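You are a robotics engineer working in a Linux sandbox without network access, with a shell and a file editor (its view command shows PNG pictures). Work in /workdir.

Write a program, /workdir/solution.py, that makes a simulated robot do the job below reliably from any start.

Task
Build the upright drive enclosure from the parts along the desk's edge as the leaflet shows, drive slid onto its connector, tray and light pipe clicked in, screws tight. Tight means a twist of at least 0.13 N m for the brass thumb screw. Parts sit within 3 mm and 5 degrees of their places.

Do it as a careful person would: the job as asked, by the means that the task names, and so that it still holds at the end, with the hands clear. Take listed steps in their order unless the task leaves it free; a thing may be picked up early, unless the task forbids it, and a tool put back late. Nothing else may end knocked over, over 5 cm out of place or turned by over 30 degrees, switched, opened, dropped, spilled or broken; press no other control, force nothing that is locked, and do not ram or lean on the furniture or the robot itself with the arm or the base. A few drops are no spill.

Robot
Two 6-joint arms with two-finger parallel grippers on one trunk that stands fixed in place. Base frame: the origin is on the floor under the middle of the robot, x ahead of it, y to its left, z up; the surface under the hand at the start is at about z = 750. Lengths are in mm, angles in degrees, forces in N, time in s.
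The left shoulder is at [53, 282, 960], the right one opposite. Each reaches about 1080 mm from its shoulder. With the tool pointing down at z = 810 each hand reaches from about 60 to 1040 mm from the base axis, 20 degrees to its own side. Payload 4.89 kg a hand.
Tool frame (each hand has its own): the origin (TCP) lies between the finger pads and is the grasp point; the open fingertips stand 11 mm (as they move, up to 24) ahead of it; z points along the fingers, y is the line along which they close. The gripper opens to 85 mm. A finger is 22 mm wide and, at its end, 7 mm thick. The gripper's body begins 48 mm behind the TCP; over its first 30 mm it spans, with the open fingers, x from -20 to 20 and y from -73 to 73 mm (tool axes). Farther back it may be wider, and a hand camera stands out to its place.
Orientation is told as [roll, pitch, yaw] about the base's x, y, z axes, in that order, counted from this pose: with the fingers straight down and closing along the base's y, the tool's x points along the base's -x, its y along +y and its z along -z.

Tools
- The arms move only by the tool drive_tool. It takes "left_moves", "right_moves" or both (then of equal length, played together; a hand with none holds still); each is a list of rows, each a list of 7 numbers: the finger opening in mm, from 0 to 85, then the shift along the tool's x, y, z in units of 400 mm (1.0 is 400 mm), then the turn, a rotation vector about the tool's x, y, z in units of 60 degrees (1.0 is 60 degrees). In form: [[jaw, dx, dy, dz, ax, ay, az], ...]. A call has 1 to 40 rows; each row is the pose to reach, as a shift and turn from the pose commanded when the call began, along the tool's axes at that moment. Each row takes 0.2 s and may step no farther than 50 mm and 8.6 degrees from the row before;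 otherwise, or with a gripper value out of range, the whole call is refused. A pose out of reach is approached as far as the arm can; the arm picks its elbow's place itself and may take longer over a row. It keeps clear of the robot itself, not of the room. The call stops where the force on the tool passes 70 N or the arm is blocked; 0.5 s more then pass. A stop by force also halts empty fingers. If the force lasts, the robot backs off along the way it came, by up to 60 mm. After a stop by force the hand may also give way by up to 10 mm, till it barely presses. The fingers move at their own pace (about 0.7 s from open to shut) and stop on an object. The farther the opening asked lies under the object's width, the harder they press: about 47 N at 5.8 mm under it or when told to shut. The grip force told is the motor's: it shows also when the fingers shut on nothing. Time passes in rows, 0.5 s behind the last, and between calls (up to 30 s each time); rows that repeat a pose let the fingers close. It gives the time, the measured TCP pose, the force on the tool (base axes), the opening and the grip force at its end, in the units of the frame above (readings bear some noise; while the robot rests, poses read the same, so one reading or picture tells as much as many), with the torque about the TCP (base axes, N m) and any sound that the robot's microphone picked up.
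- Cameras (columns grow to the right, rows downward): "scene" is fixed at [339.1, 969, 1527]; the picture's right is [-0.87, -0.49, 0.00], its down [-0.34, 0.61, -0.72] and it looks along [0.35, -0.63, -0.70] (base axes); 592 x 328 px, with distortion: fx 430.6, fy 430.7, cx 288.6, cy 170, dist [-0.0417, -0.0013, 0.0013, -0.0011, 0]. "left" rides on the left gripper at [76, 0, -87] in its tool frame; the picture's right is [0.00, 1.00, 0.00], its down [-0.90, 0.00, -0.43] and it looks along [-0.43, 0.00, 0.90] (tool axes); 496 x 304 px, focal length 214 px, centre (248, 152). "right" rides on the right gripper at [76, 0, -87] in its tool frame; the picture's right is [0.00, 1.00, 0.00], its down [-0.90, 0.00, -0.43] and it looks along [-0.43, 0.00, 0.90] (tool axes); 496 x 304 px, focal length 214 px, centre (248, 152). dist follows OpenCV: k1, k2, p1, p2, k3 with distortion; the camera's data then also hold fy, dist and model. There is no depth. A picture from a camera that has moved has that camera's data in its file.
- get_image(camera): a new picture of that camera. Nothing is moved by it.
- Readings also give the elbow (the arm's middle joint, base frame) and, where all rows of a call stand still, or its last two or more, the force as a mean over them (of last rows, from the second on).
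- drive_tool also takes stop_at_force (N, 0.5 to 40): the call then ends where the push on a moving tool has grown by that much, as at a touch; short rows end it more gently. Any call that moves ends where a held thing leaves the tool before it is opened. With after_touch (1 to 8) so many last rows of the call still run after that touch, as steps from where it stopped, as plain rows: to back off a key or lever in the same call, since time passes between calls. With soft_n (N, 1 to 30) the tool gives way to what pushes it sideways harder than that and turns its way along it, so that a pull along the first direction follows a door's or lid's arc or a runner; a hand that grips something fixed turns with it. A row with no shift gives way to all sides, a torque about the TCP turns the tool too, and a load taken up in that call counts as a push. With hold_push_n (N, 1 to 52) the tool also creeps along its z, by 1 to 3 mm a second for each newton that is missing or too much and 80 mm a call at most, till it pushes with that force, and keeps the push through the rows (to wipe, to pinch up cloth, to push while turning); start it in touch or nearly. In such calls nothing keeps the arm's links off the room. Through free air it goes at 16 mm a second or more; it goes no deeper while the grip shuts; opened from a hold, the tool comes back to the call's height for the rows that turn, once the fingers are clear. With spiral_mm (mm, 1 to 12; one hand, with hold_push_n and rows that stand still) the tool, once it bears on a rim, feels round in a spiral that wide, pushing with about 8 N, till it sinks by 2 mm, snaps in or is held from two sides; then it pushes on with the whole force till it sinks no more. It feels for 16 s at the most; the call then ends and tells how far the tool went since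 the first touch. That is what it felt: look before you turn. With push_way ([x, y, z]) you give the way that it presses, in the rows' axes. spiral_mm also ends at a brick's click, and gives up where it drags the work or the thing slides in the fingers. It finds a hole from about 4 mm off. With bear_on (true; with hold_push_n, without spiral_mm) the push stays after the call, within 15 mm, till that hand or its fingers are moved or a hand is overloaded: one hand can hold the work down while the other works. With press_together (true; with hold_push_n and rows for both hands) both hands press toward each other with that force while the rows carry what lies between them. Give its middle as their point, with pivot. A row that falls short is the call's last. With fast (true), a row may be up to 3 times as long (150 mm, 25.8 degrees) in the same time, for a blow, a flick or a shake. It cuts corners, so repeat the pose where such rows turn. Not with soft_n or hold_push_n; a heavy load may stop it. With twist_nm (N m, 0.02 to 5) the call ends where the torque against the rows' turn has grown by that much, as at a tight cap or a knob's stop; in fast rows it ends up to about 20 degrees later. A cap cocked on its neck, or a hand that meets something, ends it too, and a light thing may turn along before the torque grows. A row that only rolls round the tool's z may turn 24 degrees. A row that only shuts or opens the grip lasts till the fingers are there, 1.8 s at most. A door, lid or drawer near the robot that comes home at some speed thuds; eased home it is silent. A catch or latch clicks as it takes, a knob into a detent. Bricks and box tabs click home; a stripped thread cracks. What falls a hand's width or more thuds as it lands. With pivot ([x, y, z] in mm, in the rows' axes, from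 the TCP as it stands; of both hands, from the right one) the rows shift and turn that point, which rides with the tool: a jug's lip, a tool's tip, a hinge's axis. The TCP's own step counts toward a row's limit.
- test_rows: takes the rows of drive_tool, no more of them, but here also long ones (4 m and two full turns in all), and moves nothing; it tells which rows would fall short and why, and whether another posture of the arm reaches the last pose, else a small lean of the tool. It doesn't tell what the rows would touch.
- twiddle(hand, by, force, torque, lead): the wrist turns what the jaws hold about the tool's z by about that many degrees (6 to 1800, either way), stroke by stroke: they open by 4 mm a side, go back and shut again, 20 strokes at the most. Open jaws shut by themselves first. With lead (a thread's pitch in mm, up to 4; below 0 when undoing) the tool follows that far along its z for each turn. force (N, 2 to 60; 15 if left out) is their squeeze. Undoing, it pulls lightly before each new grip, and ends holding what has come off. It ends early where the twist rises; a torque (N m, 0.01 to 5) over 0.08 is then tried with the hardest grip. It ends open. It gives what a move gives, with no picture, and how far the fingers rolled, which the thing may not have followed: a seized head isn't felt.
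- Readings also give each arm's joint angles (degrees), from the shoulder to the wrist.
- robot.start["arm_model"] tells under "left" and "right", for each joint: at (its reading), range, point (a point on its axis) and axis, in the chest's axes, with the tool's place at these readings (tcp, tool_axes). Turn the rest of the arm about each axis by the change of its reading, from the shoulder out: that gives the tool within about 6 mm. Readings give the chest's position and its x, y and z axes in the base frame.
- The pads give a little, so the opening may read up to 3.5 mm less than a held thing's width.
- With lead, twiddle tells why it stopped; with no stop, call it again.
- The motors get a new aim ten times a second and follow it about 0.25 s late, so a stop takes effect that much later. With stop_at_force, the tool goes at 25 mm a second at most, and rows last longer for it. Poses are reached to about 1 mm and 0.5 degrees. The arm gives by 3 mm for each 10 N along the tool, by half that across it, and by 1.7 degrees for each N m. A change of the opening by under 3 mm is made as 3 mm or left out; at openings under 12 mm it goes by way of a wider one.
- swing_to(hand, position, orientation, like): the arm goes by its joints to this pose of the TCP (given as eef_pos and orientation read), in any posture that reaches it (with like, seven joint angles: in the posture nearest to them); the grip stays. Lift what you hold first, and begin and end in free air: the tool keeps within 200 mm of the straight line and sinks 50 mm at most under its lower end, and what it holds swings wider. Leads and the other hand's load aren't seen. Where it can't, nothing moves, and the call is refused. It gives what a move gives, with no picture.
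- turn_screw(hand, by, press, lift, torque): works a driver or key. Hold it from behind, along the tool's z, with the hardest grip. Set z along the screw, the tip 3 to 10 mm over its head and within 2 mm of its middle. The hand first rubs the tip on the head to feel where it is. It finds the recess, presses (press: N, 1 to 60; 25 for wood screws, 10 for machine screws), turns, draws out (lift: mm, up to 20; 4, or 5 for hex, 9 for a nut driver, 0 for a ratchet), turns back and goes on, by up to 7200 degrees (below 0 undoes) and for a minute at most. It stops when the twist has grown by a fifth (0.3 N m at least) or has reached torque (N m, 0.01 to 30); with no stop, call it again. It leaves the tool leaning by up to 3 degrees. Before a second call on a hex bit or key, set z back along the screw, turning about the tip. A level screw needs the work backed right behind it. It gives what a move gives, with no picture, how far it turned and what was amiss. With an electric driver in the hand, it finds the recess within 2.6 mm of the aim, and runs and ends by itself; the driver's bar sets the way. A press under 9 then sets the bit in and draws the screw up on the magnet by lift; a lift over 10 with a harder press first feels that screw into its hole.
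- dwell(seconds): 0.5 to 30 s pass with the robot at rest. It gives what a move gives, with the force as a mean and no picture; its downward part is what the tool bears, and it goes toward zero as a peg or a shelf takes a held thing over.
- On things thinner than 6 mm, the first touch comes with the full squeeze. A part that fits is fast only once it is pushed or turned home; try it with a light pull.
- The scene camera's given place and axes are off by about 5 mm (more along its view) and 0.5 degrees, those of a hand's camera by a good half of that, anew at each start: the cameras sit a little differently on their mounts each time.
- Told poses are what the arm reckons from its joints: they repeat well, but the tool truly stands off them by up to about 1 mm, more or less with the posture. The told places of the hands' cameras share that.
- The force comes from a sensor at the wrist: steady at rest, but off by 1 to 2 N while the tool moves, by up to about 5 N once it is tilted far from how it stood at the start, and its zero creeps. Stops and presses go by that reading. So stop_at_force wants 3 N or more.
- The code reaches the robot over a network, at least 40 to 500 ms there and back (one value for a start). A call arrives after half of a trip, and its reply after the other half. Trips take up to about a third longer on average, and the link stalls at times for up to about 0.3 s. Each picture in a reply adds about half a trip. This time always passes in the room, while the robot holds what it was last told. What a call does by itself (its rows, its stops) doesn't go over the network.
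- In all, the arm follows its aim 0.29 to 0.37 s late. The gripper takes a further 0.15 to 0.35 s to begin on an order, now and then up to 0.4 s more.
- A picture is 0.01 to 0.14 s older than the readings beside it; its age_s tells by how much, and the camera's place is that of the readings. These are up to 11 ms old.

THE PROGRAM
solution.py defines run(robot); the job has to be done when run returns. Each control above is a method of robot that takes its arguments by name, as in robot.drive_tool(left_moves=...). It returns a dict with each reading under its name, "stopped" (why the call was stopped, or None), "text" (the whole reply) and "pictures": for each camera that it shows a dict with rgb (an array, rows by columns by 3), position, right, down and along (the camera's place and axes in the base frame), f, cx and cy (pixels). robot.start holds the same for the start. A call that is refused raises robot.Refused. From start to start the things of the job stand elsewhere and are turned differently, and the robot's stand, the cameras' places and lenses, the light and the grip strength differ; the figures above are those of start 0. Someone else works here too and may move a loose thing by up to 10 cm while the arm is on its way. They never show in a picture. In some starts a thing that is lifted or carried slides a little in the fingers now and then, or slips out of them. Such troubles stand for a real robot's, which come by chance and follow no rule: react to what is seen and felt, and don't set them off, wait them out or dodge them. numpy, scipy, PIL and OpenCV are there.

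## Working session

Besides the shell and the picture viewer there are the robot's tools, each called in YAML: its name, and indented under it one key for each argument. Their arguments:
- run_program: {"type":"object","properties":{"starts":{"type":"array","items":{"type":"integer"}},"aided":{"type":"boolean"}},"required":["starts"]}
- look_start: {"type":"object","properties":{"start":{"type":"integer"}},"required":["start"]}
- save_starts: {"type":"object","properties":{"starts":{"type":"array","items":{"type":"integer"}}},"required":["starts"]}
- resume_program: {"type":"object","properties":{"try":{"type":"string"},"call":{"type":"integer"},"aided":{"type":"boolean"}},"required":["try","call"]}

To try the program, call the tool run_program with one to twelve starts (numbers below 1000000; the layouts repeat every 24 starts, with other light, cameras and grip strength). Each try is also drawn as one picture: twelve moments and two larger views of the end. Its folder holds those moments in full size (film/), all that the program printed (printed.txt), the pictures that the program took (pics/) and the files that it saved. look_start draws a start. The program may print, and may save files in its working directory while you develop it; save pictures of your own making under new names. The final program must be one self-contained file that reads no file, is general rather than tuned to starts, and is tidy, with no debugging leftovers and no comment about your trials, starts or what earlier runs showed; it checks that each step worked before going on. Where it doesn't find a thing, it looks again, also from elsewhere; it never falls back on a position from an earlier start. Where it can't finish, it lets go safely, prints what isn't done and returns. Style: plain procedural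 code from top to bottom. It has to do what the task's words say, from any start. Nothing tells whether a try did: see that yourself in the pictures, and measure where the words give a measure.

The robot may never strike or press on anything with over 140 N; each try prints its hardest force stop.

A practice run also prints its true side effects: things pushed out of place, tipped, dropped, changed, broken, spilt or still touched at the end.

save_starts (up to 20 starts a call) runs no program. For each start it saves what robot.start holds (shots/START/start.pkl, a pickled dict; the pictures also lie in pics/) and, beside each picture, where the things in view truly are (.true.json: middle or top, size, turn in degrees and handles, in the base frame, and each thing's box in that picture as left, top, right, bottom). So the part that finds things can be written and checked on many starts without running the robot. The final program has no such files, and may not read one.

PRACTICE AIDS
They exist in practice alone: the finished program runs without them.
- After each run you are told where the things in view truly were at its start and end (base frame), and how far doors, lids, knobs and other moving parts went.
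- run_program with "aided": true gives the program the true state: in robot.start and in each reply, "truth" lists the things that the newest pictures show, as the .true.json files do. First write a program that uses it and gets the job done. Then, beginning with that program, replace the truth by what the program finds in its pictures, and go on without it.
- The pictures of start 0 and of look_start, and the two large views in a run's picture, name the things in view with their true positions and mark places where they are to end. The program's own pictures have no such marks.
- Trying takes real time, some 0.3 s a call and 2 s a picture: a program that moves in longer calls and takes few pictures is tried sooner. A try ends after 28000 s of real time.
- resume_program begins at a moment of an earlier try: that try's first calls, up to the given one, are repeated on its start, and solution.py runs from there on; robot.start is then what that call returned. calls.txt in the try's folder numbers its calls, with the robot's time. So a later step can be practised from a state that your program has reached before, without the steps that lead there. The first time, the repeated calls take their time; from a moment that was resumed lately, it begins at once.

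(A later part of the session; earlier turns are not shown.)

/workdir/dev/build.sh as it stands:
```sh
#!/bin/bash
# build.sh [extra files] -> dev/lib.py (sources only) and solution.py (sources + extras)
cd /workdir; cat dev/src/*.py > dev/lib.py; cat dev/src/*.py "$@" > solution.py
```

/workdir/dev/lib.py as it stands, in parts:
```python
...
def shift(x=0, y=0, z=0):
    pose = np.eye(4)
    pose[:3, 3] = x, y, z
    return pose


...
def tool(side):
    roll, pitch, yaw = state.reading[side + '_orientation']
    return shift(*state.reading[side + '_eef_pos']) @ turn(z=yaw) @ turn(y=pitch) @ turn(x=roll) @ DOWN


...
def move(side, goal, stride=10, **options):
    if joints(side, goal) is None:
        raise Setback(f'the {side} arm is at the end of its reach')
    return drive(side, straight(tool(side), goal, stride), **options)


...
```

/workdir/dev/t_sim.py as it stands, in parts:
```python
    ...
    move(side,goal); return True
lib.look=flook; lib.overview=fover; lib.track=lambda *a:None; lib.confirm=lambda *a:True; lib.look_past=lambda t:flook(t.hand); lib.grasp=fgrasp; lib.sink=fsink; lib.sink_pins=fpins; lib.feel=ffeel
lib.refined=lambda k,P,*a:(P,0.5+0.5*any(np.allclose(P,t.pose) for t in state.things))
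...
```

```bash
cd /workdir; (OMP_NUM_THREADS=1 timeout 570 dev/py dev/t_sim.py 0 2 4 6 8 10 12 14 16 18 20 22 > /tmp/f0.txt 2>&1 & OMP_NUM_THREADS=1 timeout 570 dev/py dev/t_sim.py 1 3 5 7 9 11 13 15 17 19 21 23 > /tmp/f1.txt 2>&1; wait); cat /tmp/f0.txt /tmp/f1.txt | cut -c1-120
```

```text
   The enclosure is built.
0 calls 425 pics 137 143s (730,-2,-80) pad:r24->(856,-272,60) rail:r25->(772,-472,120) tray:r44->(824,-592,180) sleeve:l
   The enclosure is built.
2 calls 382 pics 129 106s (724,56,-90) rail:r25->(788,-404,150) tray:r49->(820,-504,180) sleeve:l38->(904,0,-90) pipe:r3
   The enclosure is built.
4 calls 350 pics 121 94s (788,28,-80) tray:r31->(791,-391,-120 lying) tray:r39->(800,-268,90) rail:l16 pipe:r15
   The enclosure is built.
6 calls 388 pics 129 97s (730,-38,-80) screw:r25->(840,-440,0) pipe:l29->(720,286,90 lying) tray:r44->(824,-512,180) sle
   Setback: the right arm has no free way.
      advance><lambda>>inspect>travel 1
8 calls 56 pics 25 57s (866,36,-100) tray:r38->(828,-360,60)
   Setback: the right arm has no free way.
      advance><lambda>>inspect>travel 1
1 calls 52 pics 25 63s (830,-64,-90) tray:r40->(828,-496,60)
   Setback: the right arm has no free way.
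      advance><lambda>>inspect>travel 1
3 calls 57 pics 25 110s (836,84,-100) tray:r38->(828,-380,60)
   The enclosure is built.
5 calls 361 pics 125 107s (842,-98,-70) tray:r33->(895,-480,-90 lying) tray:r42->(868,-400,90) drive:r28->(840,-424,90)
   The enclosure is built.
7 calls 379 pics 125 115s (852,28,90) rail:r29->(748,-364,0) sleeve:l37->(820,-232,120) pipe:r37->(680,54,90 lying)
   The enclosure is built.
9 calls 374 pics 125 110s (784,76,-120) tray:r31->(787,-391,-120 lying) tray:r39->(800,-200,90) parts holder:r25->(636,-
```

```bash
cd /workdir && cat dev/t_plan.py | head -60; python3 - <<'E'
import re
s=open('/workdir/dev/t_sim.py').read()
s=s.replace("lib.look=flook;","lib.touch_down=lambda side:move(side,shift(z=-18)@tool(side)); lib.look=flook;")
open('/workdir/dev/t_sim.py','w').write(s)
E
(OMP_NUM_THREADS=1 timeout 570 dev/py dev/t_sim.py 8 10 12 14 16 > /tmp/f0.txt 2>&1 & OMP_NUM_THREADS=1 timeout 570 dev/py dev/t_sim.py 1 3 11 13 15 > /tmp/f1.txt 2>&1; wait); cat /tmp/f0.txt /tmp/f1.txt | cut -c1-120
```

```text
from lay import *
FR=pickle.load(open('dev/front.pkl','rb'))
def setup(s):
    state.things=things_of(s)
    for t in state.things:
        t.step=None; t.home=t.pose; t.missed=t.doubted=False; t.side='left'
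        if t.kind in('pipe','screw') and abs(t.pose[2,2])<.5:
            c=carry(t.pose,SHAPES[t.kind].middle); t.pose=resting(t.kind,turn(y=90),*c[:2],np.degrees(np.arctan2(t.pose[1,2],t.pose[0,2])))
        if t.kind=='rail' and t.pose[2,2]>.9: t.pose=resting('rail',UPRIGHT,*t.pose[:2,3],np.degrees(np.arctan2(t.pose[1,0],t.pose[0,0])),750 if t.pose[2,3]<758.5 else 756)
        if 'holder' in t.kind: t.pose=resting(t.kind,UPRIGHT,*t.pose[:2,3],np.degrees(np.arctan2(t.pose[1,0],t.pose[0,0])))
    state.front=FR[s]; state.homes={t.kind:t.pose[:2,3] for t in state.things}; state.spare=8; state.shunned=[]; state.mirages={k:[] for k in SHAPES}
def failed(s):
    setup(s); T,state.site=pickle.load(open(f'/tmp/fail{s}.pkl','rb')); state.spare=6
    state.things=[SimpleNamespace(**dict(t,step=None if t['step'] is None else STEPS[t['step']])) for t in T]
def why(t,grips=None):
    for g in grips or GRIPS[t.kind]:
        for yaw in range(0,360,g.symmetry):
            at=t.pose@turn(z=yaw)@g.pose; P=at,at@shift(z=-APPROACH),shift(z=LIFT)@at
            if lowest(hand_bodies(at,g.width))<748 or any(joints(g.side,p,6) is None for p in P): continue
            print('  ',g.side,g.fits,at[:3,2],at[:3,0],'desk %.0f'%arm_gap(g.side,at,g.width+SLACK,[]),[(u.kind,int(r)) for u in state.things if u is not t and (r:=min(arm_gap(g.side,p,g.width+SLACK,[body(u)]) for p in P))<min(2,arm_gap(g.side,at,g.width+SLACK,[]))])
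def ps(P): return '(%.0f,%.0f,%.0f%s)'%(P[0,3],P[1,3],np.degrees(np.arctan2(P[1,0],P[0,0])),'' if P[2,2]>.9 else ' lying')

if __name__=='__main__':
  OUT=[]; _nm=lib.next_move; _re=lib.rehearse
  def fnm(step):
    try: t,h=_nm(step)
    except Setback as e: OUT.append('!!'+str(e)[-14:]); raise
    if h.spot is not None: OUT.append(t.kind)
    return t,h
  def fre():
    t0=time.time(); OUT.clear(); c=_re(); print(' ',s,ps(state.site),'%.0f'%c,*OUT,'%.0fs'%(time.time()-t0),flush=True); return c
  lib.next_move=fnm; lib.rehearse=fre
  for s in map(int,sys.argv[1:]): setup(s); choose_site()
def mark(run,n):
    d=pickle.load(open(glob.glob(f'runs/{run}/mark_{n}_*.pkl')[0],'rb')); vars(state).update(d)
    state.things=[SimpleNamespace(**dict(t,step=None if t['step'] is None else STEPS[t['step']])) for t in d['things']]
   The enclosure is built.
8 calls 353 pics 117 81s (866,36,-100) tray:r38->(828,-360,60) rail:l15 pipe:r15
   The enclosure is built.
10 calls 397 pics 133 176s (816,28,-70) pad:l24->(684,-60,0) tray:r32->(780,-535,180 lying) tray:r42->(784,-444,-150) sc
   The enclosure is built.
12 calls 382 pics 129 121s (814,-32,90) tray:r30->(887,-428,-90 lying) tray:r40->(780,-492,60) sleeve:l46->(828,-284,120
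   The enclosure is built.
14 calls 373 pics 125 101s (806,-4,-90) tray:r30->(871,-512,-90 lying) tray:r38->(852,-292,90) pipe:r34->(681,106,60 lyi
   The enclosure is built.
1 calls 356 pics 121 86s (830,-64,-90) tray:r40->(828,-496,60) sleeve:r36->(880,-368,-90) rail:l16 pipe:r15
   The enclosure is built.
3 calls 428 pics 137 136s (836,84,-100) tray:r38->(828,-380,60) pad:r40->(852,-104,0) sleeve:l38->(924,396,60) rail:r53-
   The enclosure is built.
11 calls 376 pics 125 108s (724,100,-90) screw:r25->(844,-300,0) sleeve:l37->(904,-4,90) screw:r36->(896,100,0)
   The enclosure is built.
13 calls 362 pics 125 119s (690,-26,-90) pad:r25->(872,-320,0) rail:r25->(748,-456,0) pipe:r34->(840,-6,-90 lying)
   The enclosure is built.
15 calls 375 pics 125 109s (724,4,90) pad:r26->(924,-304,0) pad:r26->(792,-492,0) pipe:l36->(875,106,120 lying)
```

```bash
cd /workdir; rm -f dev/stop; cp -r dev/src dev/src040; dev/build.sh dev/trace.py; df -h /workdir | tail -1; du -sh runs
```

```text
/dev/vda        252G  7.7G   74G  10% /
6.0G	runs
```

run_program:
  starts: [26,37,47,48,28,29,31,33,34,35,36,38]
  aided: true

```text
start 26: the program ran to its end; ended at 3175 s after 991 calls; force stops 0; side effects: none; picture: runs/040_start26/film.png
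truly, at the start (base frame, mm): enclosure stand middle [922.0, 59.0, 758.0], turned -92.0 degrees; damper pad middle [814.0, 399.0, 755.0], turned 52.0 degrees; bridge board middle [724.0, -268.0, 802.0], turned -10.0 degrees; locking wedge middle [732.0, -223.0, 806.0], turned -100.0 degrees; drive rail middle [735.0, 67.0, 757.0], turned 89.0 degrees; upright sleeve middle [879.0, 303.0, 810.0], turned -88.0 degrees; upright tray middle [904.0, -244.0, 769.0], turned -111.0 degrees; archive drive middle [724.0, 305.0, 805.0], turned 5.0 degrees; brass thumb screw middle [816.0, -21.0, 761.0], turned 137.0 degrees; brass thumb screw middle [848.0, -230.0, 761.0], turned -53.0 degrees; light pipe middle [811.0, -69.0, 756.0], turned 31.0 degrees; archive drive holder middle [724.0, 305.0, 761.0], turned -85.0 degrees; enclosure parts holder middle [740.0, -178.0, 760.0], turned -100.0 degrees; rail holder middle [802.0, 90.0, 755.0], turned -90.0 degrees
truly, at the end (base frame, mm): enclosure stand middle [727.0, 43.0, 758.0], turned -99.0 degrees; upright sleeve middle [727.0, 43.0, 829.0], turned -99.0 degrees; upright tray middle [727.0, 43.0, 823.0], turned -99.0 degrees; brass thumb screw middle [743.0, 146.0, 889.0], turned -152.0 degrees; brass thumb screw middle [711.0, -60.0, 889.0], turned -40.0 degrees; light pipe middle [716.0, -25.0, 887.0], turned 155.0 degrees
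truly, parts that move: screw box lid turns from 0 (shut) to 150 (open) degrees: -0 at the start, -0 to -0 on the way, -0 at the end; black enclosure power switch turns from -12 (shut) to 12 (open) degrees: -12 at the start, -12 to -12 on the way, -12 at the end
251 Setback: something has slipped from the left hand. drive<travel<fit_in<advance<advance<<genexpr>
316 Setback: something has slipped from the left hand. drive<travel<fit_in<advance<advance<<genexpr>
383 Setback: something has slipped from the left hand. drive<travel<fit_in<advance<advance<<genexpr>
991 The enclosure is built.

start 37: the program ran to its end; ended at 2241 s after 690 calls; force stops 0; side effects: none; picture: runs/040_start37/film.png
truly, at the start (base frame, mm): enclosure stand middle [897.0, -36.0, 760.0], turned 17.0 degrees; damper pad middle [658.0, -25.0, 755.0], turned 69.0 degrees; damper pad middle [758.0, -355.0, 755.0], turned 76.0 degrees; damper pad middle [851.0, -142.0, 755.0], turned 164.0 degrees; bridge board middle [697.0, -349.0, 802.0], turned 0.0 degrees; locking wedge middle [697.0, -303.0, 806.0], turned -90.0 degrees; drive rail middle [698.0, -66.0, 757.0], turned 90.0 degrees; upright sleeve middle [845.0, 182.0, 810.0], turned -93.0 degrees; upright tray middle [887.0, -235.0, 815.0], turned 177.0 degrees; archive drive middle [692.0, 182.0, 805.0], turned 8.0 degrees; brass thumb screw middle [739.0, -532.0, 761.0], turned 32.0 degrees; brass thumb screw middle [807.0, -129.0, 761.0], turned 96.0 degrees; light pipe middle [823.0, -380.0, 756.0], turned 153.0 degrees; enclosure parts holder middle [697.0, -258.0, 760.0], turned -90.0 degrees; archive drive holder middle [692.0, 182.0, 761.0], turned -82.0 degrees; rail holder middle [752.0, -60.0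, 755.0], turned -90.0 degrees
truly, at the end (base frame, mm): enclosure stand middle [689.0, -31.0, 758.0], turned -89.0 degrees; upright sleeve middle [688.0, -31.0, 829.0], turned -90.0 degrees; upright tray middle [689.0, -31.0, 823.0], turned -90.0 degrees; brass thumb screw middle [688.0, 73.0, 889.0], turned 86.0 degrees; brass thumb screw middle [689.0, -135.0, 889.0], turned 28.0 degrees; light pipe middle [689.0, -99.0, 887.0], turned -165.0 degrees; enclosure leaflet middle [783.0, 575.0, 883.0], turned -81.0 degrees
truly, parts that move: screw box lid turns from 0 (shut) to 150 (open) degrees: -0 at the start, -0 to -0 on the way, -0 at the end; black enclosure power switch turns from -12 (shut) to 12 (open) degrees: -12 at the start, -12 to -12 on the way, -12 at the end
690 The enclosure is built.

start 47: the program ran to its end; ended at 2188 s after 675 calls; force stops 0; side effects: none; picture: runs/040_start47/film.png
truly, at the start (base frame, mm): enclosure stand middle [902.0, 160.0, 758.0], turned -70.0 degrees; damper pad middle [692.0, -184.0, 755.0], turned 160.0 degrees; damper pad middle [704.0, -251.0, 755.0], turned -126.0 degrees; damper pad middle [711.0, -24.0, 755.0], turned 38.0 degrees; bridge board middle [762.0, -326.0, 802.0], turned 0.0 degrees; locking wedge middle [762.0, -280.0, 806.0], turned -90.0 degrees; drive rail middle [919.0, -93.0, 757.0], turned 4.0 degrees; upright sleeve middle [925.0, 301.0, 812.0], turned -9.0 degrees; upright tray middle [879.0, -246.0, 813.0], turned -93.0 degrees; archive drive middle [726.0, 168.0, 805.0], turned 2.0 degrees; brass thumb screw middle [817.0, -459.0, 761.0], turned 56.0 degrees; brass thumb screw middle [807.0, -304.0, 761.0], turned 124.0 degrees; light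 pipe middle [866.0, 5.0, 756.0], turned 42.0 degrees; enclosure parts holder middle [762.0, -235.0, 760.0], turned -90.0 degrees; archive drive holder middle [726.0, 168.0, 761.0], turned -88.0 degrees
truly, at the end (base frame, mm): enclosure stand middle [849.0, 166.0, 758.0], turned -134.0 degrees; upright sleeve middle [850.0, 167.0, 829.0], turned -133.0 degrees; upright tray middle [849.0, 166.0, 823.0], turned -133.0 degrees; brass thumb screw middle [778.0, 90.0, 889.0], turned 85.0 degrees; brass thumb screw middle [920.0, 242.0, 889.0], turned 166.0 degrees; light pipe middle [803.0, 117.0, 887.0], turned -135.0 degrees
truly, parts that move: screw box lid turns from 0 (shut) to 150 (open) degrees: -0 at the start, -0 to -0 on the way, -0 at the end
675 The enclosure is built.

start 48: the program ran to its end; ended at 2912 s after 918 calls; force stops 0; side effects: none; picture: runs/040_start48/film.png
truly, at the start (base frame, mm): enclosure stand middle [886.0, -17.0, 758.0], turned -81.0 degrees; damper pad middle [820.0, 158.0, 755.0], turned -102.0 degrees; damper pad middle [732.0, -89.0, 755.0], turned 161.0 degrees; bridge board middle [762.0, -326.0, 802.0], turned 0.0 degrees; locking wedge middle [762.0, -280.0, 806.0], turned -90.0 degrees; drive rail middle [753.0, 44.0, 757.0], turned -108.0 degrees; upright sleeve middle [884.0, 200.0, 810.0], turned -89.0 degrees; upright tray middle [890.0, -300.0, 769.0], turned -92.0 degrees; archive drive middle [734.0, 218.0, 805.0], turned -9.0 degrees; brass thumb screw middle [845.0, -152.0, 761.0], turned 127.0 degrees; brass thumb screw middle [720.0, -171.0, 760.0], turned 81.0 degrees; light pipe middle [704.0, -266.0, 756.0], turned 146.0 degrees; enclosure parts holder middle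 [762.0, -235.0, 760.0], turned -90.0 degrees; archive drive holder middle [734.0, 218.0, 761.0], turned -99.0 degrees; rail holder middle [802.0, -10.0, 755.0], turned -90.0 degrees
truly, at the end (base frame, mm): enclosure stand middle [725.0, 7.0, 758.0], turned -82.0 degrees; upright sleeve middle [725.0, 6.0, 829.0], turned -82.0 degrees; upright tray middle [725.0, 7.0, 823.0], turned -82.0 degrees; brass thumb screw middle [711.0, 110.0, 889.0], turned 126.0 degrees; brass thumb screw middle [895.0, -99.0, 758.0], turned -19.0 degrees; light pipe middle [704.0, -266.0, 756.0], turned 146.0 degrees
truly, parts that move: screw box lid turns from 0 (shut) to 150 (open) degrees: -0 at the start, -0 to -0 on the way, -0 at the end
550 Setback: something has slipped from the right hand. drive<move<pick_up<advance<advance<<genexpr>
787 Setback: the screw is not where it was. track<track<inspect<pick_up<advance<advance<<genexpr>
829 Setback: the screw is not where it was. track<track<inspect<pick_up<advance<advance<<genexpr>
874 Setback: the screw is not where it was. track<track<inspect<pick_up<advance<advance<<genexpr>
916 Setback: the screw is not where it was. track<track<inspect<pick_up<advance<advance<<genexpr>
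918 Not fitted: screw, pipe.

start 28: the program ran to its end; ended at 2373 s after 712 calls; force stops 0; side effects: none; picture: runs/040_start28/film.png
truly, at the start (base frame, mm): enclosure stand middle [845.0, 48.0, 760.0], turned -14.0 degrees; damper pad middle [640.0, 108.0, 755.0], turned 113.0 degrees; damper pad middle [594.0, -61.0, 755.0], turned 51.0 degrees; damper pad middle [826.0, 153.0, 755.0], turned 120.0 degrees; bridge board middle [662.0, -276.0, 802.0], turned 0.0 degrees; locking wedge middle [662.0, -230.0, 806.0], turned -90.0 degrees; drive rail middle [708.0, 69.0, 763.0], turned -75.0 degrees; upright sleeve middle [848.0, 268.0, 812.0], turned 19.0 degrees; upright tray middle [818.0, -210.0, 769.0], turned 27.0 degrees; archive drive middle [648.0, 287.0, 805.0], turned 12.0 degrees; brass thumb screw middle [608.0, -192.0, 761.0], turned -140.0 degrees; light pipe middle [739.0, -51.0, 756.0], turned -44.0 degrees; enclosure parts holder middle [662.0, -185.0, 760.0], turned -90.0 degrees; archive drive holder middle [648.0, 287.0, 761.0], turned -78.0 degrees; enclosure leaflet middle [749.0, 619.0, 883.0], turned -85.0 degrees; rail holder middle [709.0, 69.0, 755.0], turned -75.0 degrees
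truly, at the end (base frame, mm): enclosure stand middle [792.0, -8.0, 758.0], turned 95.0 degrees; upright sleeve middle [792.0, -9.0, 829.0], turned 94.0 degrees; upright tray middle [792.0, -8.0, 823.0], turned 94.0 degrees; brass thumb screw middle [784.0, 96.0, 889.0], turned -175.0 degrees; brass thumb screw middle [800.0, -112.0, 889.0], turned 160.0 degrees; light pipe middle [787.0, 59.0, 888.0], turned -162.0 degrees; enclosure leaflet middle [749.0, 619.0, 883.0], turned -85.0 degrees; archive drive holder middle [648.0, 287.0, 761.0], turned -78.0 degrees
truly, parts that move: screw box lid turns from 0 (shut) to 150 (open) degrees: -0 at the start, -0 to -0 on the way, -0 at the end; black enclosure power switch turns from -12 (shut) to 12 (open) degrees: -12 at the start, -12 to -12 on the way, -12 at the end
517 Setback: something has slipped from the right hand. drive<travel<fit_in<advance<advance<<genexpr>
712 The enclosure is built.

start 29: the program ran to its end; ended at 2070 s after 676 calls; force stops 0; side effects: none; picture: runs/040_start29/film.png
truly, at the start (base frame, mm): enclosure stand middle [858.0, -96.0, 758.0], turned -92.0 degrees; damper pad middle [766.0, -205.0, 755.0], turned -143.0 degrees; damper pad middle [690.0, -139.0, 755.0], turned -62.0 degrees; damper pad middle [774.0, 52.0, 755.0], turned -131.0 degrees; bridge board middle [704.0, -421.0, 802.0], turned 5.0 degrees; locking wedge middle [700.0, -376.0, 806.0], turned -85.0 degrees; drive rail middle [754.0, -65.0, 763.0], turned -95.0 degrees; upright sleeve middle [841.0, 126.0, 810.0], turned -82.0 degrees; upright tray middle [838.0, -450.0, 769.0], turned 95.0 degrees; archive drive middle [682.0, 59.0, 805.0], turned -5.0 degrees; brass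 thumb screw middle [696.0, -524.0, 761.0], turned 6.0 degrees; brass thumb screw middle [796.0, -262.0, 761.0], turned 150.0 degrees; light pipe middle [734.0, -525.0, 756.0], turned 23.0 degrees; archive drive holder middle [682.0, 59.0, 761.0], turned -95.0 degrees; enclosure leaflet middle [772.0, 496.0, 883.0], turned -80.0 degrees; enclosure parts holder middle [696.0, -331.0, 760.0], turned -85.0 degrees
truly, at the end (base frame, mm): enclosure stand middle [838.0, -136.0, 758.0], turned -70.0 degrees; upright sleeve middle [838.0, -136.0, 829.0], turned -70.0 degrees; upright tray middle [838.0, -136.0, 823.0], turned -70.0 degrees; brass thumb screw middle [803.0, -38.0, 889.0], turned 21.0 degrees; brass thumb screw middle [874.0, -233.0, 889.0], turned 76.0 degrees; light pipe middle [861.0, -200.0, 887.0], turned -159.0 degrees; enclosure leaflet middle [772.0, 496.0, 883.0], turned -80.0 degrees; enclosure parts holder middle [696.0, -331.0, 760.0], turned -85.0 degrees
truly, parts that move: screw box lid turns from 0 (shut) to 150 (open) degrees: -0 at the start, -0 to -0 on the way, -0 at the end
676 The enclosure is built.

start 31: the program ran to its end; ended at 2312 s after 668 calls; force stops 0; side effects: none; picture: runs/040_start31/film.png
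truly, at the start (base frame, mm): enclosure stand middle [848.0, 61.0, 758.0], turned 88.0 degrees; damper pad middle [735.0, -85.0, 755.0], turned -108.0 degrees; damper pad middle [799.0, -145.0, 755.0], turned 155.0 degrees; bridge board middle [678.0, -214.0, 802.0], turned 4.0 degrees; locking wedge middle [675.0, -169.0, 806.0], turned -86.0 degrees; drive rail middle [774.0, 53.0, 757.0], turned -88.0 degrees; upright sleeve middle [832.0, 267.0, 810.0], turned -85.0 degrees; upright tray middle [894.0, -206.0, 813.0], turned -93.0 degrees; archive drive middle [726.0, 274.0, 805.0], turned 10.0 degrees; brass thumb screw middle [764.0, -282.0, 761.0], turned -72.0 degrees; brass thumb screw middle [685.0, 126.0, 761.0], turned -19.0 degrees; light pipe middle [806.0, -83.0, 756.0], turned 177.0 degrees; enclosure parts holder middle [671.0, -124.0, 760.0], turned -86.0 degrees; archive drive holder middle [726.0, 274.0, 761.0], turned -80.0 degrees; enclosure leaflet middle [789.0, 635.0, 883.0], turned -80.0 degrees
truly, at the end (base frame, mm): enclosure stand middle [852.0, 31.0, 758.0], turned 90.0 degrees; upright sleeve middle [852.0, 31.0, 829.0], turned 90.0 degrees; upright tray middle [852.0, 31.0, 823.0], turned 90.0 degrees; brass thumb screw middle [853.0, 135.0, 889.0], turned -29.0 degrees; light pipe middle [852.0, 99.0, 887.0], turned 165.0 degrees; enclosure leaflet middle [789.0, 635.0, 883.0], turned -80.0 degrees
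truly, parts that move: screw box lid turns from 0 (shut) to 150 (open) degrees: -0 at the start, -0 to -0 on the way, -0 at the end; black enclosure power switch turns from -12 (shut) to 12 (open) degrees: -12 at the start, -12 to -12 on the way, -12 at the end
668 The enclosure is built.

start 33: the program ran to its end; ended at 2399 s after 715 calls; force stops 0; side effects: none; picture: runs/040_start33/film.png
truly, at the start (base frame, mm): enclosure stand middle [828.0, 35.0, 758.0], turned 11.0 degrees; damper pad middle [591.0, 221.0, 755.0], turned 172.0 degrees; damper pad middle [618.0, 42.0, 755.0], turned 90.0 degrees; damper pad middle [617.0, 95.0, 755.0], turned 52.0 degrees; bridge board middle [662.0, -276.0, 802.0], turned 0.0 degrees; locking wedge middle [662.0, -230.0, 806.0], turned -90.0 degrees; drive rail middle [677.0, 39.0, 763.0], turned -81.0 degrees; upright sleeve middle [837.0, 238.0, 812.0], turned 34.0 degrees; upright tray middle [784.0, -151.0, 769.0], turned 102.0 degrees; archive drive middle [670.0, 233.0, 805.0], turned -11.0 degrees; brass thumb screw middle [604.0, -116.0, 761.0], turned -22.0 degrees; brass thumb screw middle [709.0, -356.0, 761.0], turned -62.0 degrees; light pipe middle [705.0, -182.0, 756.0], turned 109.0 degrees; enclosure parts holder middle [662.0, -185.0, 760.0], turned -90.0 degrees; archive drive holder middle [670.0, 233.0, 761.0], turned -101.0 degrees; rail holder middle [677.0, 39.0, 755.0], turned -81.0 degrees
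truly, at the end (base frame, mm): enclosure stand middle [784.0, 78.0, 758.0], turned 60.0 degrees; bridge board middle [819.0, 137.0, 816.0], turned 149.0 degrees; upright sleeve middle [784.0, 77.0, 829.0], turned 59.0 degrees; upright tray middle [784.0, 78.0, 823.0], turned 59.0 degrees; brass thumb screw middle [837.0, 167.0, 889.0], turned -31.0 degrees; brass thumb screw middle [731.0, -12.0, 889.0], turned -85.0 degrees; enclosure leaflet middle [752.0, 615.0, 883.0], turned -86.0 degrees
truly, parts that move: screw box lid turns from 0 (shut) to 150 (open) degrees: -0 at the start, -0 to -0 on the way, -0 at the end
715 The enclosure is built.

start 34: the program ran to its end; ended at 2707 s after 845 calls; force stops 0; side effects: none; picture: runs/040_start34/film.png
truly, at the start (base frame, mm): enclosure stand middle [872.0, -4.0, 759.0], turned 39.0 degrees; damper pad middle [861.0, -123.0, 755.0], turned 128.0 degrees; damper pad middle [679.0, 15.0, 755.0], turned 128.0 degrees; damper pad middle [845.0, 137.0, 755.0], turned -15.0 degrees; bridge board middle [746.0, -347.0, 802.0], turned -1.0 degrees; locking wedge middle [747.0, -301.0, 806.0], turned -91.0 degrees; drive rail middle [671.0, -211.0, 757.0], turned 99.0 degrees; upright sleeve middle [892.0, 226.0, 812.0], turned 15.0 degrees; upright tray middle [869.0, -277.0, 769.0], turned 92.0 degrees; archive drive middle [685.0, 150.0, 805.0], turned -10.0 degrees; brass thumb screw middle [745.0, 35.0, 761.0], turned 144.0 degrees; brass thumb screw middle [874.0, -127.0, 771.0], turned 20.0 degrees; light pipe middle [660.0, -341.0, 756.0], turned 14.0 degrees; archive drive holder middle [685.0, 150.0, 761.0], turned -100.0 degrees; enclosure parts holder middle [748.0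, -256.0, 760.0], turned -91.0 degrees; rail holder middle [752.0, -60.0, 755.0], turned -90.0 degrees
truly, at the end (base frame, mm): enclosure stand middle [813.0, 31.0, 758.0], turned -89.0 degrees; upright sleeve middle [813.0, 32.0, 829.0], turned -89.0 degrees; upright tray middle [813.0, 31.0, 823.0], turned -89.0 degrees; brass thumb screw middle [815.0, -73.0, 889.0], turned 130.0 degrees; light pipe middle [814.0, -36.0, 887.0], turned 150.0 degrees; enclosure leaflet middle [806.0, 515.0, 883.0], turned -87.0 degrees
truly, parts that move: screw box lid turns from 0 (shut) to 150 (open) degrees: -0 at the start, -0 to -0 on the way, -0 at the end; black enclosure power switch turns from -12 (shut) to 12 (open) degrees: -12 at the start, -12 to -12 on the way, -12 at the end
49 Setback: the pad is not squarely between the jaws. grasp<pick_up<advance<advance<<genexpr>
845 The enclosure is built.

start 35: the program ran to its end; ended at 3283 s after 1003 calls; force stops 0; side effects: none; picture: runs/040_start35/film.png
truly, at the start (base frame, mm): enclosure stand middle [933.0, 109.0, 760.0], turned -47.0 degrees; damper pad middle [857.0, -163.0, 755.0], turned 111.0 degrees; damper pad middle [941.0, 251.0, 755.0], turned -135.0 degrees; damper pad middle [811.0, -23.0, 755.0], turned 98.0 degrees; bridge board middle [740.0, -259.0, 802.0], turned -8.0 degrees; locking wedge middle [746.0, -213.0, 806.0], turned -98.0 degrees; drive rail middle [802.0, 68.0, 763.0], turned -72.0 degrees; upright sleeve middle [875.0, 319.0, 810.0], turned -90.0 degrees; upright tray middle [934.0, -124.0, 813.0], turned -103.0 degrees; archive drive middle [733.0, 326.0, 805.0], turned 4.0 degrees; brass thumb screw middle [760.0, -26.0, 761.0],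 turned 39.0 degrees; brass thumb screw middle [747.0, 103.0, 761.0], turned 171.0 degrees; light pipe middle [796.0, 258.0, 756.0], turned -111.0 degrees; enclosure parts holder middle [752.0, -169.0, 760.0], turned -98.0 degrees; archive drive holder middle [733.0, 326.0, 761.0], turned -86.0 degrees; rail holder middle [802.0, 90.0, 755.0], turned -90.0 degrees
truly, at the end (base frame, mm): enclosure stand middle [724.0, 97.0, 758.0], turned -89.0 degrees; upright sleeve middle [724.0, 97.0, 829.0], turned -88.0 degrees; upright tray middle [724.0, 97.0, 823.0], turned -88.0 degrees; brass thumb screw middle [727.0, -7.0, 889.0], turned 158.0 degrees
truly, parts that move: black enclosure power switch turns from -12 (shut) to 12 (open) degrees: -12 at the start, -12 to -12 on the way, -12 at the end; screw box lid turns from 0 (shut) to 150 (open) degrees: -0 at the start, -0 to -0 on the way, -0 at the end
572 Setback: something has slipped from the left hand. drive<move<pick_up<advance<advance<<genexpr>
745 Setback: something has slipped from the right hand. drive<travel<fit_in<advance<advance<<genexpr>
868 Setback: something has slipped from the left hand. drive<travel<fit_in<advance<advance<<genexpr>
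916 Setback: the pipe offers no hold. plan_drag<next_move<advance<advance<<genexpr>
957 Setback: the pipe offers no hold. plan_drag<next_move<advance<advance<<genexpr>
1002 Setback: there is no room to look at the pipe. viewpoints<inspect<pick_up<advance<advance<<genexpr>
1003 Not fitted: pipe.

start 36: the program ran to its end; ended at 1440 s after 445 calls; force stops 0; side effects: none; picture: runs/040_start36/film.png
truly, at the start (base frame, mm): enclosure stand middle [865.0, -51.0, 758.0], turned 78.0 degrees; damper pad middle [864.0, -252.0, 755.0], turned 157.0 degrees; damper pad middle [791.0, 144.0, 755.0], turned 46.0 degrees; damper pad middle [817.0, -199.0, 755.0], turned 112.0 degrees; bridge board middle [682.0, -386.0, 802.0], turned -4.0 degrees; locking wedge middle [685.0, -340.0, 806.0], turned -94.0 degrees; drive rail middle [899.0, 130.0, 757.0], turned -89.0 degrees; upright sleeve middle [871.0, 273.0, 812.0], turned -177.0 degrees; upright tray middle [849.0, -437.0, 769.0], turned 81.0 degrees; archive drive middle [702.0, 160.0, 805.0], turned 7.0 degrees; brass thumb screw middle [658.0, -476.0, 761.0], turned 81.0 degrees; brass thumb screw middle [700.0, -144.0, 761.0], turned -46.0 degrees; light pipe middle [705.0, -25.0, 756.0], turned -67.0 degrees; archive drive holder middle [702.0, 160.0, 761.0], turned -83.0 degrees; enclosure parts holder middle [688.0, -295.0, 760.0], turned -94.0 degrees; enclosure leaflet middle [782.0, 542.0, 883.0], turned -78.0 degrees
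truly, at the end (base frame, mm): enclosure stand middle [815.0, -32.0, 758.0], turned -89.0 degrees; damper pad middle [814.0, 30.0, 769.0], turned -88.0 degrees; damper pad middle [815.0, -71.0, 769.0], turned 91.0 degrees; damper pad middle [809.0, -158.0, 762.0], turned 145.0 degrees; bridge board middle [682.0, -386.0, 802.0], turned -4.0 degrees; locking wedge middle [685.0, -340.0, 806.0], turned -94.0 degrees; drive rail middle [899.0, 130.0, 757.0], turned -89.0 degrees; upright sleeve middle [871.0, 273.0, 812.0], turned -177.0 degrees; upright tray middle [815.0, -32.0, 823.0], turned -89.0 degrees; archive drive middle [702.0, 160.0, 805.0], turned 7.0 degrees; brass thumb screw middle [658.0, -476.0, 761.0], turned 81.0 degrees; brass thumb screw middle [700.0, -144.0, 761.0], turned -46.0 degrees; light pipe middle [705.0, -25.0, 756.0], turned -67.0 degrees; enclosure leaflet middle [782.0, 542.0, 883.0], turned -78.0 degrees; enclosure parts holder middle [688.0, -295.0, 760.0], turned -94.0 degrees
truly, parts that move: screw box lid turns from 0 (shut) to 150 (open) degrees: -0 at the start, -0 to -0 on the way, -0 at the end; black enclosure power switch turns from -12 (shut) to 12 (open) degrees: -12 at the start, -12 to -12 on the way, -12 at the end
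311 Setback: something has slipped from the right hand. drive<travel<fit_in<advance<advance<<genexpr>
358 Setback: the pad offers no hold. plan_drag<next_move<advance<advance<<genexpr>
396 Setback: the pad offers no hold. plan_drag<next_move<advance<advance<<genexpr>
443 Setback: the pad is not where it was. track<track<inspect<pick_up<advance<advance<<genexpr>
445 Not fitted: pad, board, drive, wedge, rail, sleeve, screw, screw, pipe.

start 38: the program ran to its end; ended at 2198 s after 674 calls; force stops 0; side effects: none; picture: runs/040_start38/film.png
truly, at the start (base frame, mm): enclosure stand middle [876.0, 9.0, 760.0], turned -15.0 degrees; damper pad middle [663.0, -92.0, 755.0], turned 117.0 degrees; damper pad middle [641.0, -210.0, 755.0], turned 45.0 degrees; damper pad middle [719.0, -86.0, 755.0], turned 131.0 degrees; bridge board middle [712.0, -326.0, 802.0], turned 0.0 degrees; locking wedge middle [712.0, -280.0, 806.0], turned -90.0 degrees; drive rail middle [731.0, 40.0, 763.0], turned -109.0 degrees; upright sleeve middle [859.0, 219.0, 810.0], turned -88.0 degrees; upright tray middle [854.0, -245.0, 769.0], turned -92.0 degrees; archive drive middle [750.0, 233.0, 805.0], turned 13.0 degrees; brass thumb screw middle [659.0, -143.0, 761.0], turned -129.0 degrees; brass thumb screw middle [676.0, -410.0, 761.0], turned 85.0 degrees; light pipe middle [759.0, -239.0, 756.0], turned -98.0 degrees; enclosure parts holder middle [712.0, -235.0, 760.0], turned -90.0 degrees; archive drive holder middle [750.0, 233.0, 761.0], turned -77.0 degrees; rail holder middle [731.0, 40.0, 755.0], turned -109.0 degrees
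truly, at the end (base frame, mm): enclosure stand middle [805.0, -7.0, 758.0], turned 90.0 degrees; upright sleeve middle [805.0, -7.0, 829.0], turned 90.0 degrees; upright tray middle [805.0, -7.0, 823.0], turned 90.0 degrees; brass thumb screw middle [804.0, -111.0, 889.0], turned -143.0 degrees; brass thumb screw middle [805.0, 97.0, 889.0], turned 105.0 degrees; light pipe middle [805.0, 61.0, 887.0], turned 166.0 degrees; enclosure leaflet middle [780.0, 599.0, 883.0], turned -79.0 degrees
truly, parts that move: screw box lid turns from 0 (shut) to 150 (open) degrees: -0 at the start, -0 to -0 on the way, -0 at the end
674 The enclosure is built.
```

```bash
cd /workdir; cat dev/lg; dev/lg 040_start48 700 920 'MOVE|track|!!|STOCK|confirm' | cut -c1-260 | head -50; grep -n "screw" runs/040_start48/log.txt | grep -E "MOVE|track" | head -8 | cut -c1-240
```

```text
#!/bin/bash
# lg RUN_startS from to [regex] : log lines
awk -v a=$2 -v b=$3 '$1>=a && $1<=b' /workdir/runs/$1/log.txt | grep -E "${4:-.}" | sed 's/, / /g; s/  */ /g; s/stopped in row/stop/; s/ (\(left\|right\) hand)//' | cut -c1-${W:-190}
707 confirm sleeve True [ 0.1 0.1 -0.3 0. -0. 0. ] 0.62 [ 0.2 0.1 -0.4 0. -0. 0. ] 0.63 [ 0. -0. -0.1 -0. -0. -0. ] 0.81
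727 MOVE screw : screw (721.9 -169.7 758.4 yaw 174.1 up [-90. -0.]) right z [-0.8 0. -0.6] at [18.3 0. 14.9] -> (868.0 -204.0 761.0 yaw 0.0 up [0. 0.])
734 track screw 0.43 moved [0.3 0.3 0.6 0.1 0. 0. ] (721.3 -169.9 758.2 yaw -11.5 up [-90. 0.]) TRUE-mid [-0.8 -1.1 1.8] yaw 81 tilt 90
736 confirm screw True [ 0.1 -0.5 0.3 0. 0. 0. ] 0.51 [ 0.2 -1.5 0.4 -0. -0. -4.1] 0.66 [-0.2 -0.6 0.5 0. 0. -0.2] 0.46
746 MOVE screw : screw (868.0 -204.0 761.0 yaw -120.0 up [-0. 0.]) right z [ 0. 0. -1.] at [-0. 0. 26.4] 
752 track sleeve 0.68 moved [-9.1 -4.3 -0.5 -0.2 -0.1 -1.9] (725.1 5.8 768.3 yaw -81.9 up [-0. 0.1]) TRUE-mid [0. 0.2 0.7] yaw -82 tilt 0
756 track sleeve 0.79 moved [ 0.4 0.2 0.3 -0. -0. -0. ] (725.4 5.5 768.6 yaw -81.9 up [0. 0.1]) TRUE-mid [-0.3 0.5 0.4] yaw -82 tilt 0
760 track screw 0.43 moved [ 27.7 4.1 -2.7 -106.5 24.3 116.5] (857.8 -230.0 758.3 yaw 23.9 up [-84.6 -0.9]) TRUE-mid [7.8 6.8 1.6] yaw -55 tilt 90
765 track screw 0.43 moved [ 0. 0.3 -0.5 -0.1 -0. 0. ] (857.2 -230.1 758.2 yaw 24.0 up [-84.6 -0.9]) TRUE-mid [8.4 6.8 1.7] yaw -55 tilt 90
765 MOVE screw : screw (857.2 -230.1 758.2 yaw 24.0 up [-84.6 -0.9]) right z [-1. 0. -0.] at [18.2 -0. 0.5] -> (896.2 -104.4 759.8 yaw 120.0 up [-90. 0.])
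769 track screw 0.42 moved [-0.3 -0.3 -0.1 -0.4 -0. 0. ] (857.2 -230.4 758.5 yaw 24.4 up [-84.6 -0.9]) TRUE-mid [8.4 7.1 1.5] yaw -55 tilt 90
771 confirm screw True [ 0.3 0.1 0.1 -0. 0. 0. ] 0.46 [ 0.7 0.1 -0. -0. -0. 2. ] 0.51 [ 0.1 0. 0. -0. 0. 0.2] 0.41
782 MOVE screw : screw (896.2 -104.4 759.8 yaw -150.0 up [60. 30.]) right z [-0.8 0. -0.6] at [18.3 0. 14.9] -> (868.0 -204.0 761.0 yaw 0.0 up [0. 0.])
787 track screw 0.26 moved [ 0. 0. 0. -0. 0. 0.] (896.2 -104.4 759.8 yaw -150.0 up [60. 30.]) TRUE-mid [-1. 5. -1.8] yaw -19 tilt 54
787 !! Setback: the screw is not where it was. track<track<inspect<pick_up<advance<advance<<genexpr>
821 STOCK 669 leaflet [862. 580. 750.] parts holder [ 762. -235. 750.] drive holder [735. 218. 750.] rail holder [802. -10. 750.] pipe [ 706. -268. 757.] screw [1003. -332. 756.]
825 track screw 0.26 moved [ 0. 0. 0. -0. -0. -0.] (1003.2 -332.2 756.4 yaw -157.5 up [-90. 0.]) TRUE-mid [-108.7 232.9 1.6] yaw -19 tilt 54
825 MOVE screw : screw (1003.2 -332.2 756.4 yaw -157.5 up [-90. 0.]) right z [-0.8 0. 0.6] at [ 18. 0. -13.] -> (896.0 -0.5 759.8 yaw 90.0 up [-90. 0.])
829 track screw 0.27 moved [ 0. 0. 0. -0. -0. -0.] (1003.2 -332.2 756.4 yaw -157.5 up [-90. 0.]) TRUE-mid [-108.7 232.9 1.6] yaw -19 tilt 54
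829 !! Setback: the screw is not where it was. track<track<inspect<pick_up<advance<advance<<genexpr>
863 STOCK 669 leaflet [862. 580. 750.] parts holder [ 762. -235. 750.] drive holder [735. 218. 750.] rail holder [802. -10. 750.] pipe [ 706. -268. 757.] screw [891. -92. 763.]
867 track screw 0.36 moved [ 0. -0. -0. 0. 0. 0.] (890.6 -92.5 763.0 yaw 128.6 up [-90. -0.]) TRUE-mid [ 4.2 -6.1 -5. ] yaw -19 tilt 54
867 MOVE screw : screw (890.6 -92.5 763.0 yaw 128.6 up [-90. -0.]) left z [-1. 0. -0.] at [18.2 -0. 0.5] -> (840.2 135.6 759.8 yaw 120.0 up [-90. 0.])
874 track screw 0.37 moved [ 0. -0. -0. 0. 0. 0.] (890.6 -92.5 763.0 yaw 128.6 up [-90. -0.]) TRUE-mid [ 4.2 -6.1 -5. ] yaw -19 tilt 54
874 !! Setback: the screw is not where it was. track<track<inspect<pick_up<advance<advance<<genexpr>
908 STOCK 669 leaflet [862. 580. 750.] parts holder [ 762. -235. 750.] drive holder [735. 218. 750.] rail holder [802. -10. 750.] pipe [ 706. -268. 757.] screw [880. -81. 778.]
912 track screw 0.39 moved [ 0. 0. 0. 0. -0. 0.] (880.4 -81.2 778.0 yaw 82.0 up [-90. 0.]) TRUE-mid [ 14.6 -17.3 -20. ] yaw -19 tilt 54
912 MOVE screw : screw (880.4 -81.2 778.0 yaw 82.0 up [-90. 0.]) right z [-0.8 0. -0.6] at [18.3 0. 14.9] -> (868.0 -204.0 761.0 yaw 0.0 up [0. 0.])
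916 track screw 0.35 moved [ 0. 0. 0. 0. -0. 0.] (880.4 -81.2 778.0 yaw 82.0 up [-90. 0.]) TRUE-mid [ 14.6 -17.3 -20. ] yaw -19 tilt 54
916 !! Setback: the screw is not where it was. track<track<inspect<pick_up<advance<advance<<genexpr>
918 !! Not fitted: screw pipe. 
569:596  track screw 0.45 moved [  -1.2   -2.6    5.8 -146.4   -0.     0. ] (721.9 -169.7 758.4 yaw 174.1 up [-90.  -0.]) TRUE-mid [-1.4 -1.3  1.6] yaw 81 tilt 90
653:679 MOVE screw : screw (844.6 -152.4 760.3 yaw -0.2 up [0. 0.]) right z [ 0.  0. -1.] at [-0.   0.  26.4] 
663:691  track screw 0.66 moved [-0.2 -0.2  0.6  0.  -0.  30. ] (844.4 -152.5 760.9 yaw 29.8 up [0. 0.]) TRUE-mid [ 0.6  0.5 -0.4] yaw 127 tilt 0
701:727 MOVE screw : screw (721.9 -169.7 758.4 yaw 174.1 up [-90.  -0.]) right z [-0.8  0.  -0.6] at [18.3  0.  14.9] -> (868.0 -204.0 761.0 yaw 0.0 up [0. 0.])
707:734  track screw 0.43 moved [0.3 0.3 0.6 0.1 0.  0. ] (721.3 -169.9 758.2 yaw -11.5 up [-90.   0.]) TRUE-mid [-0.8 -1.1  1.8] yaw 81 tilt 90
720:746 MOVE screw : screw (868.0 -204.0 761.0 yaw -120.0 up [-0.  0.]) right z [ 0.  0. -1.] at [-0.   0.  26.4] 
731:760  track screw 0.43 moved [  27.7    4.1   -2.7 -106.5   24.3  116.5] (857.8 -230.0 758.3 yaw 23.9 up [-84.6  -0.9]) TRUE-mid [7.8 6.8 1.6] yaw -55 tilt 90
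735:765  track screw 0.43 moved [ 0.   0.3 -0.5 -0.1 -0.   0. ] (857.2 -230.1 758.2 yaw 24.0 up [-84.6  -0.9]) TRUE-mid [8.4 6.8 1.7] yaw -55 tilt 90
```

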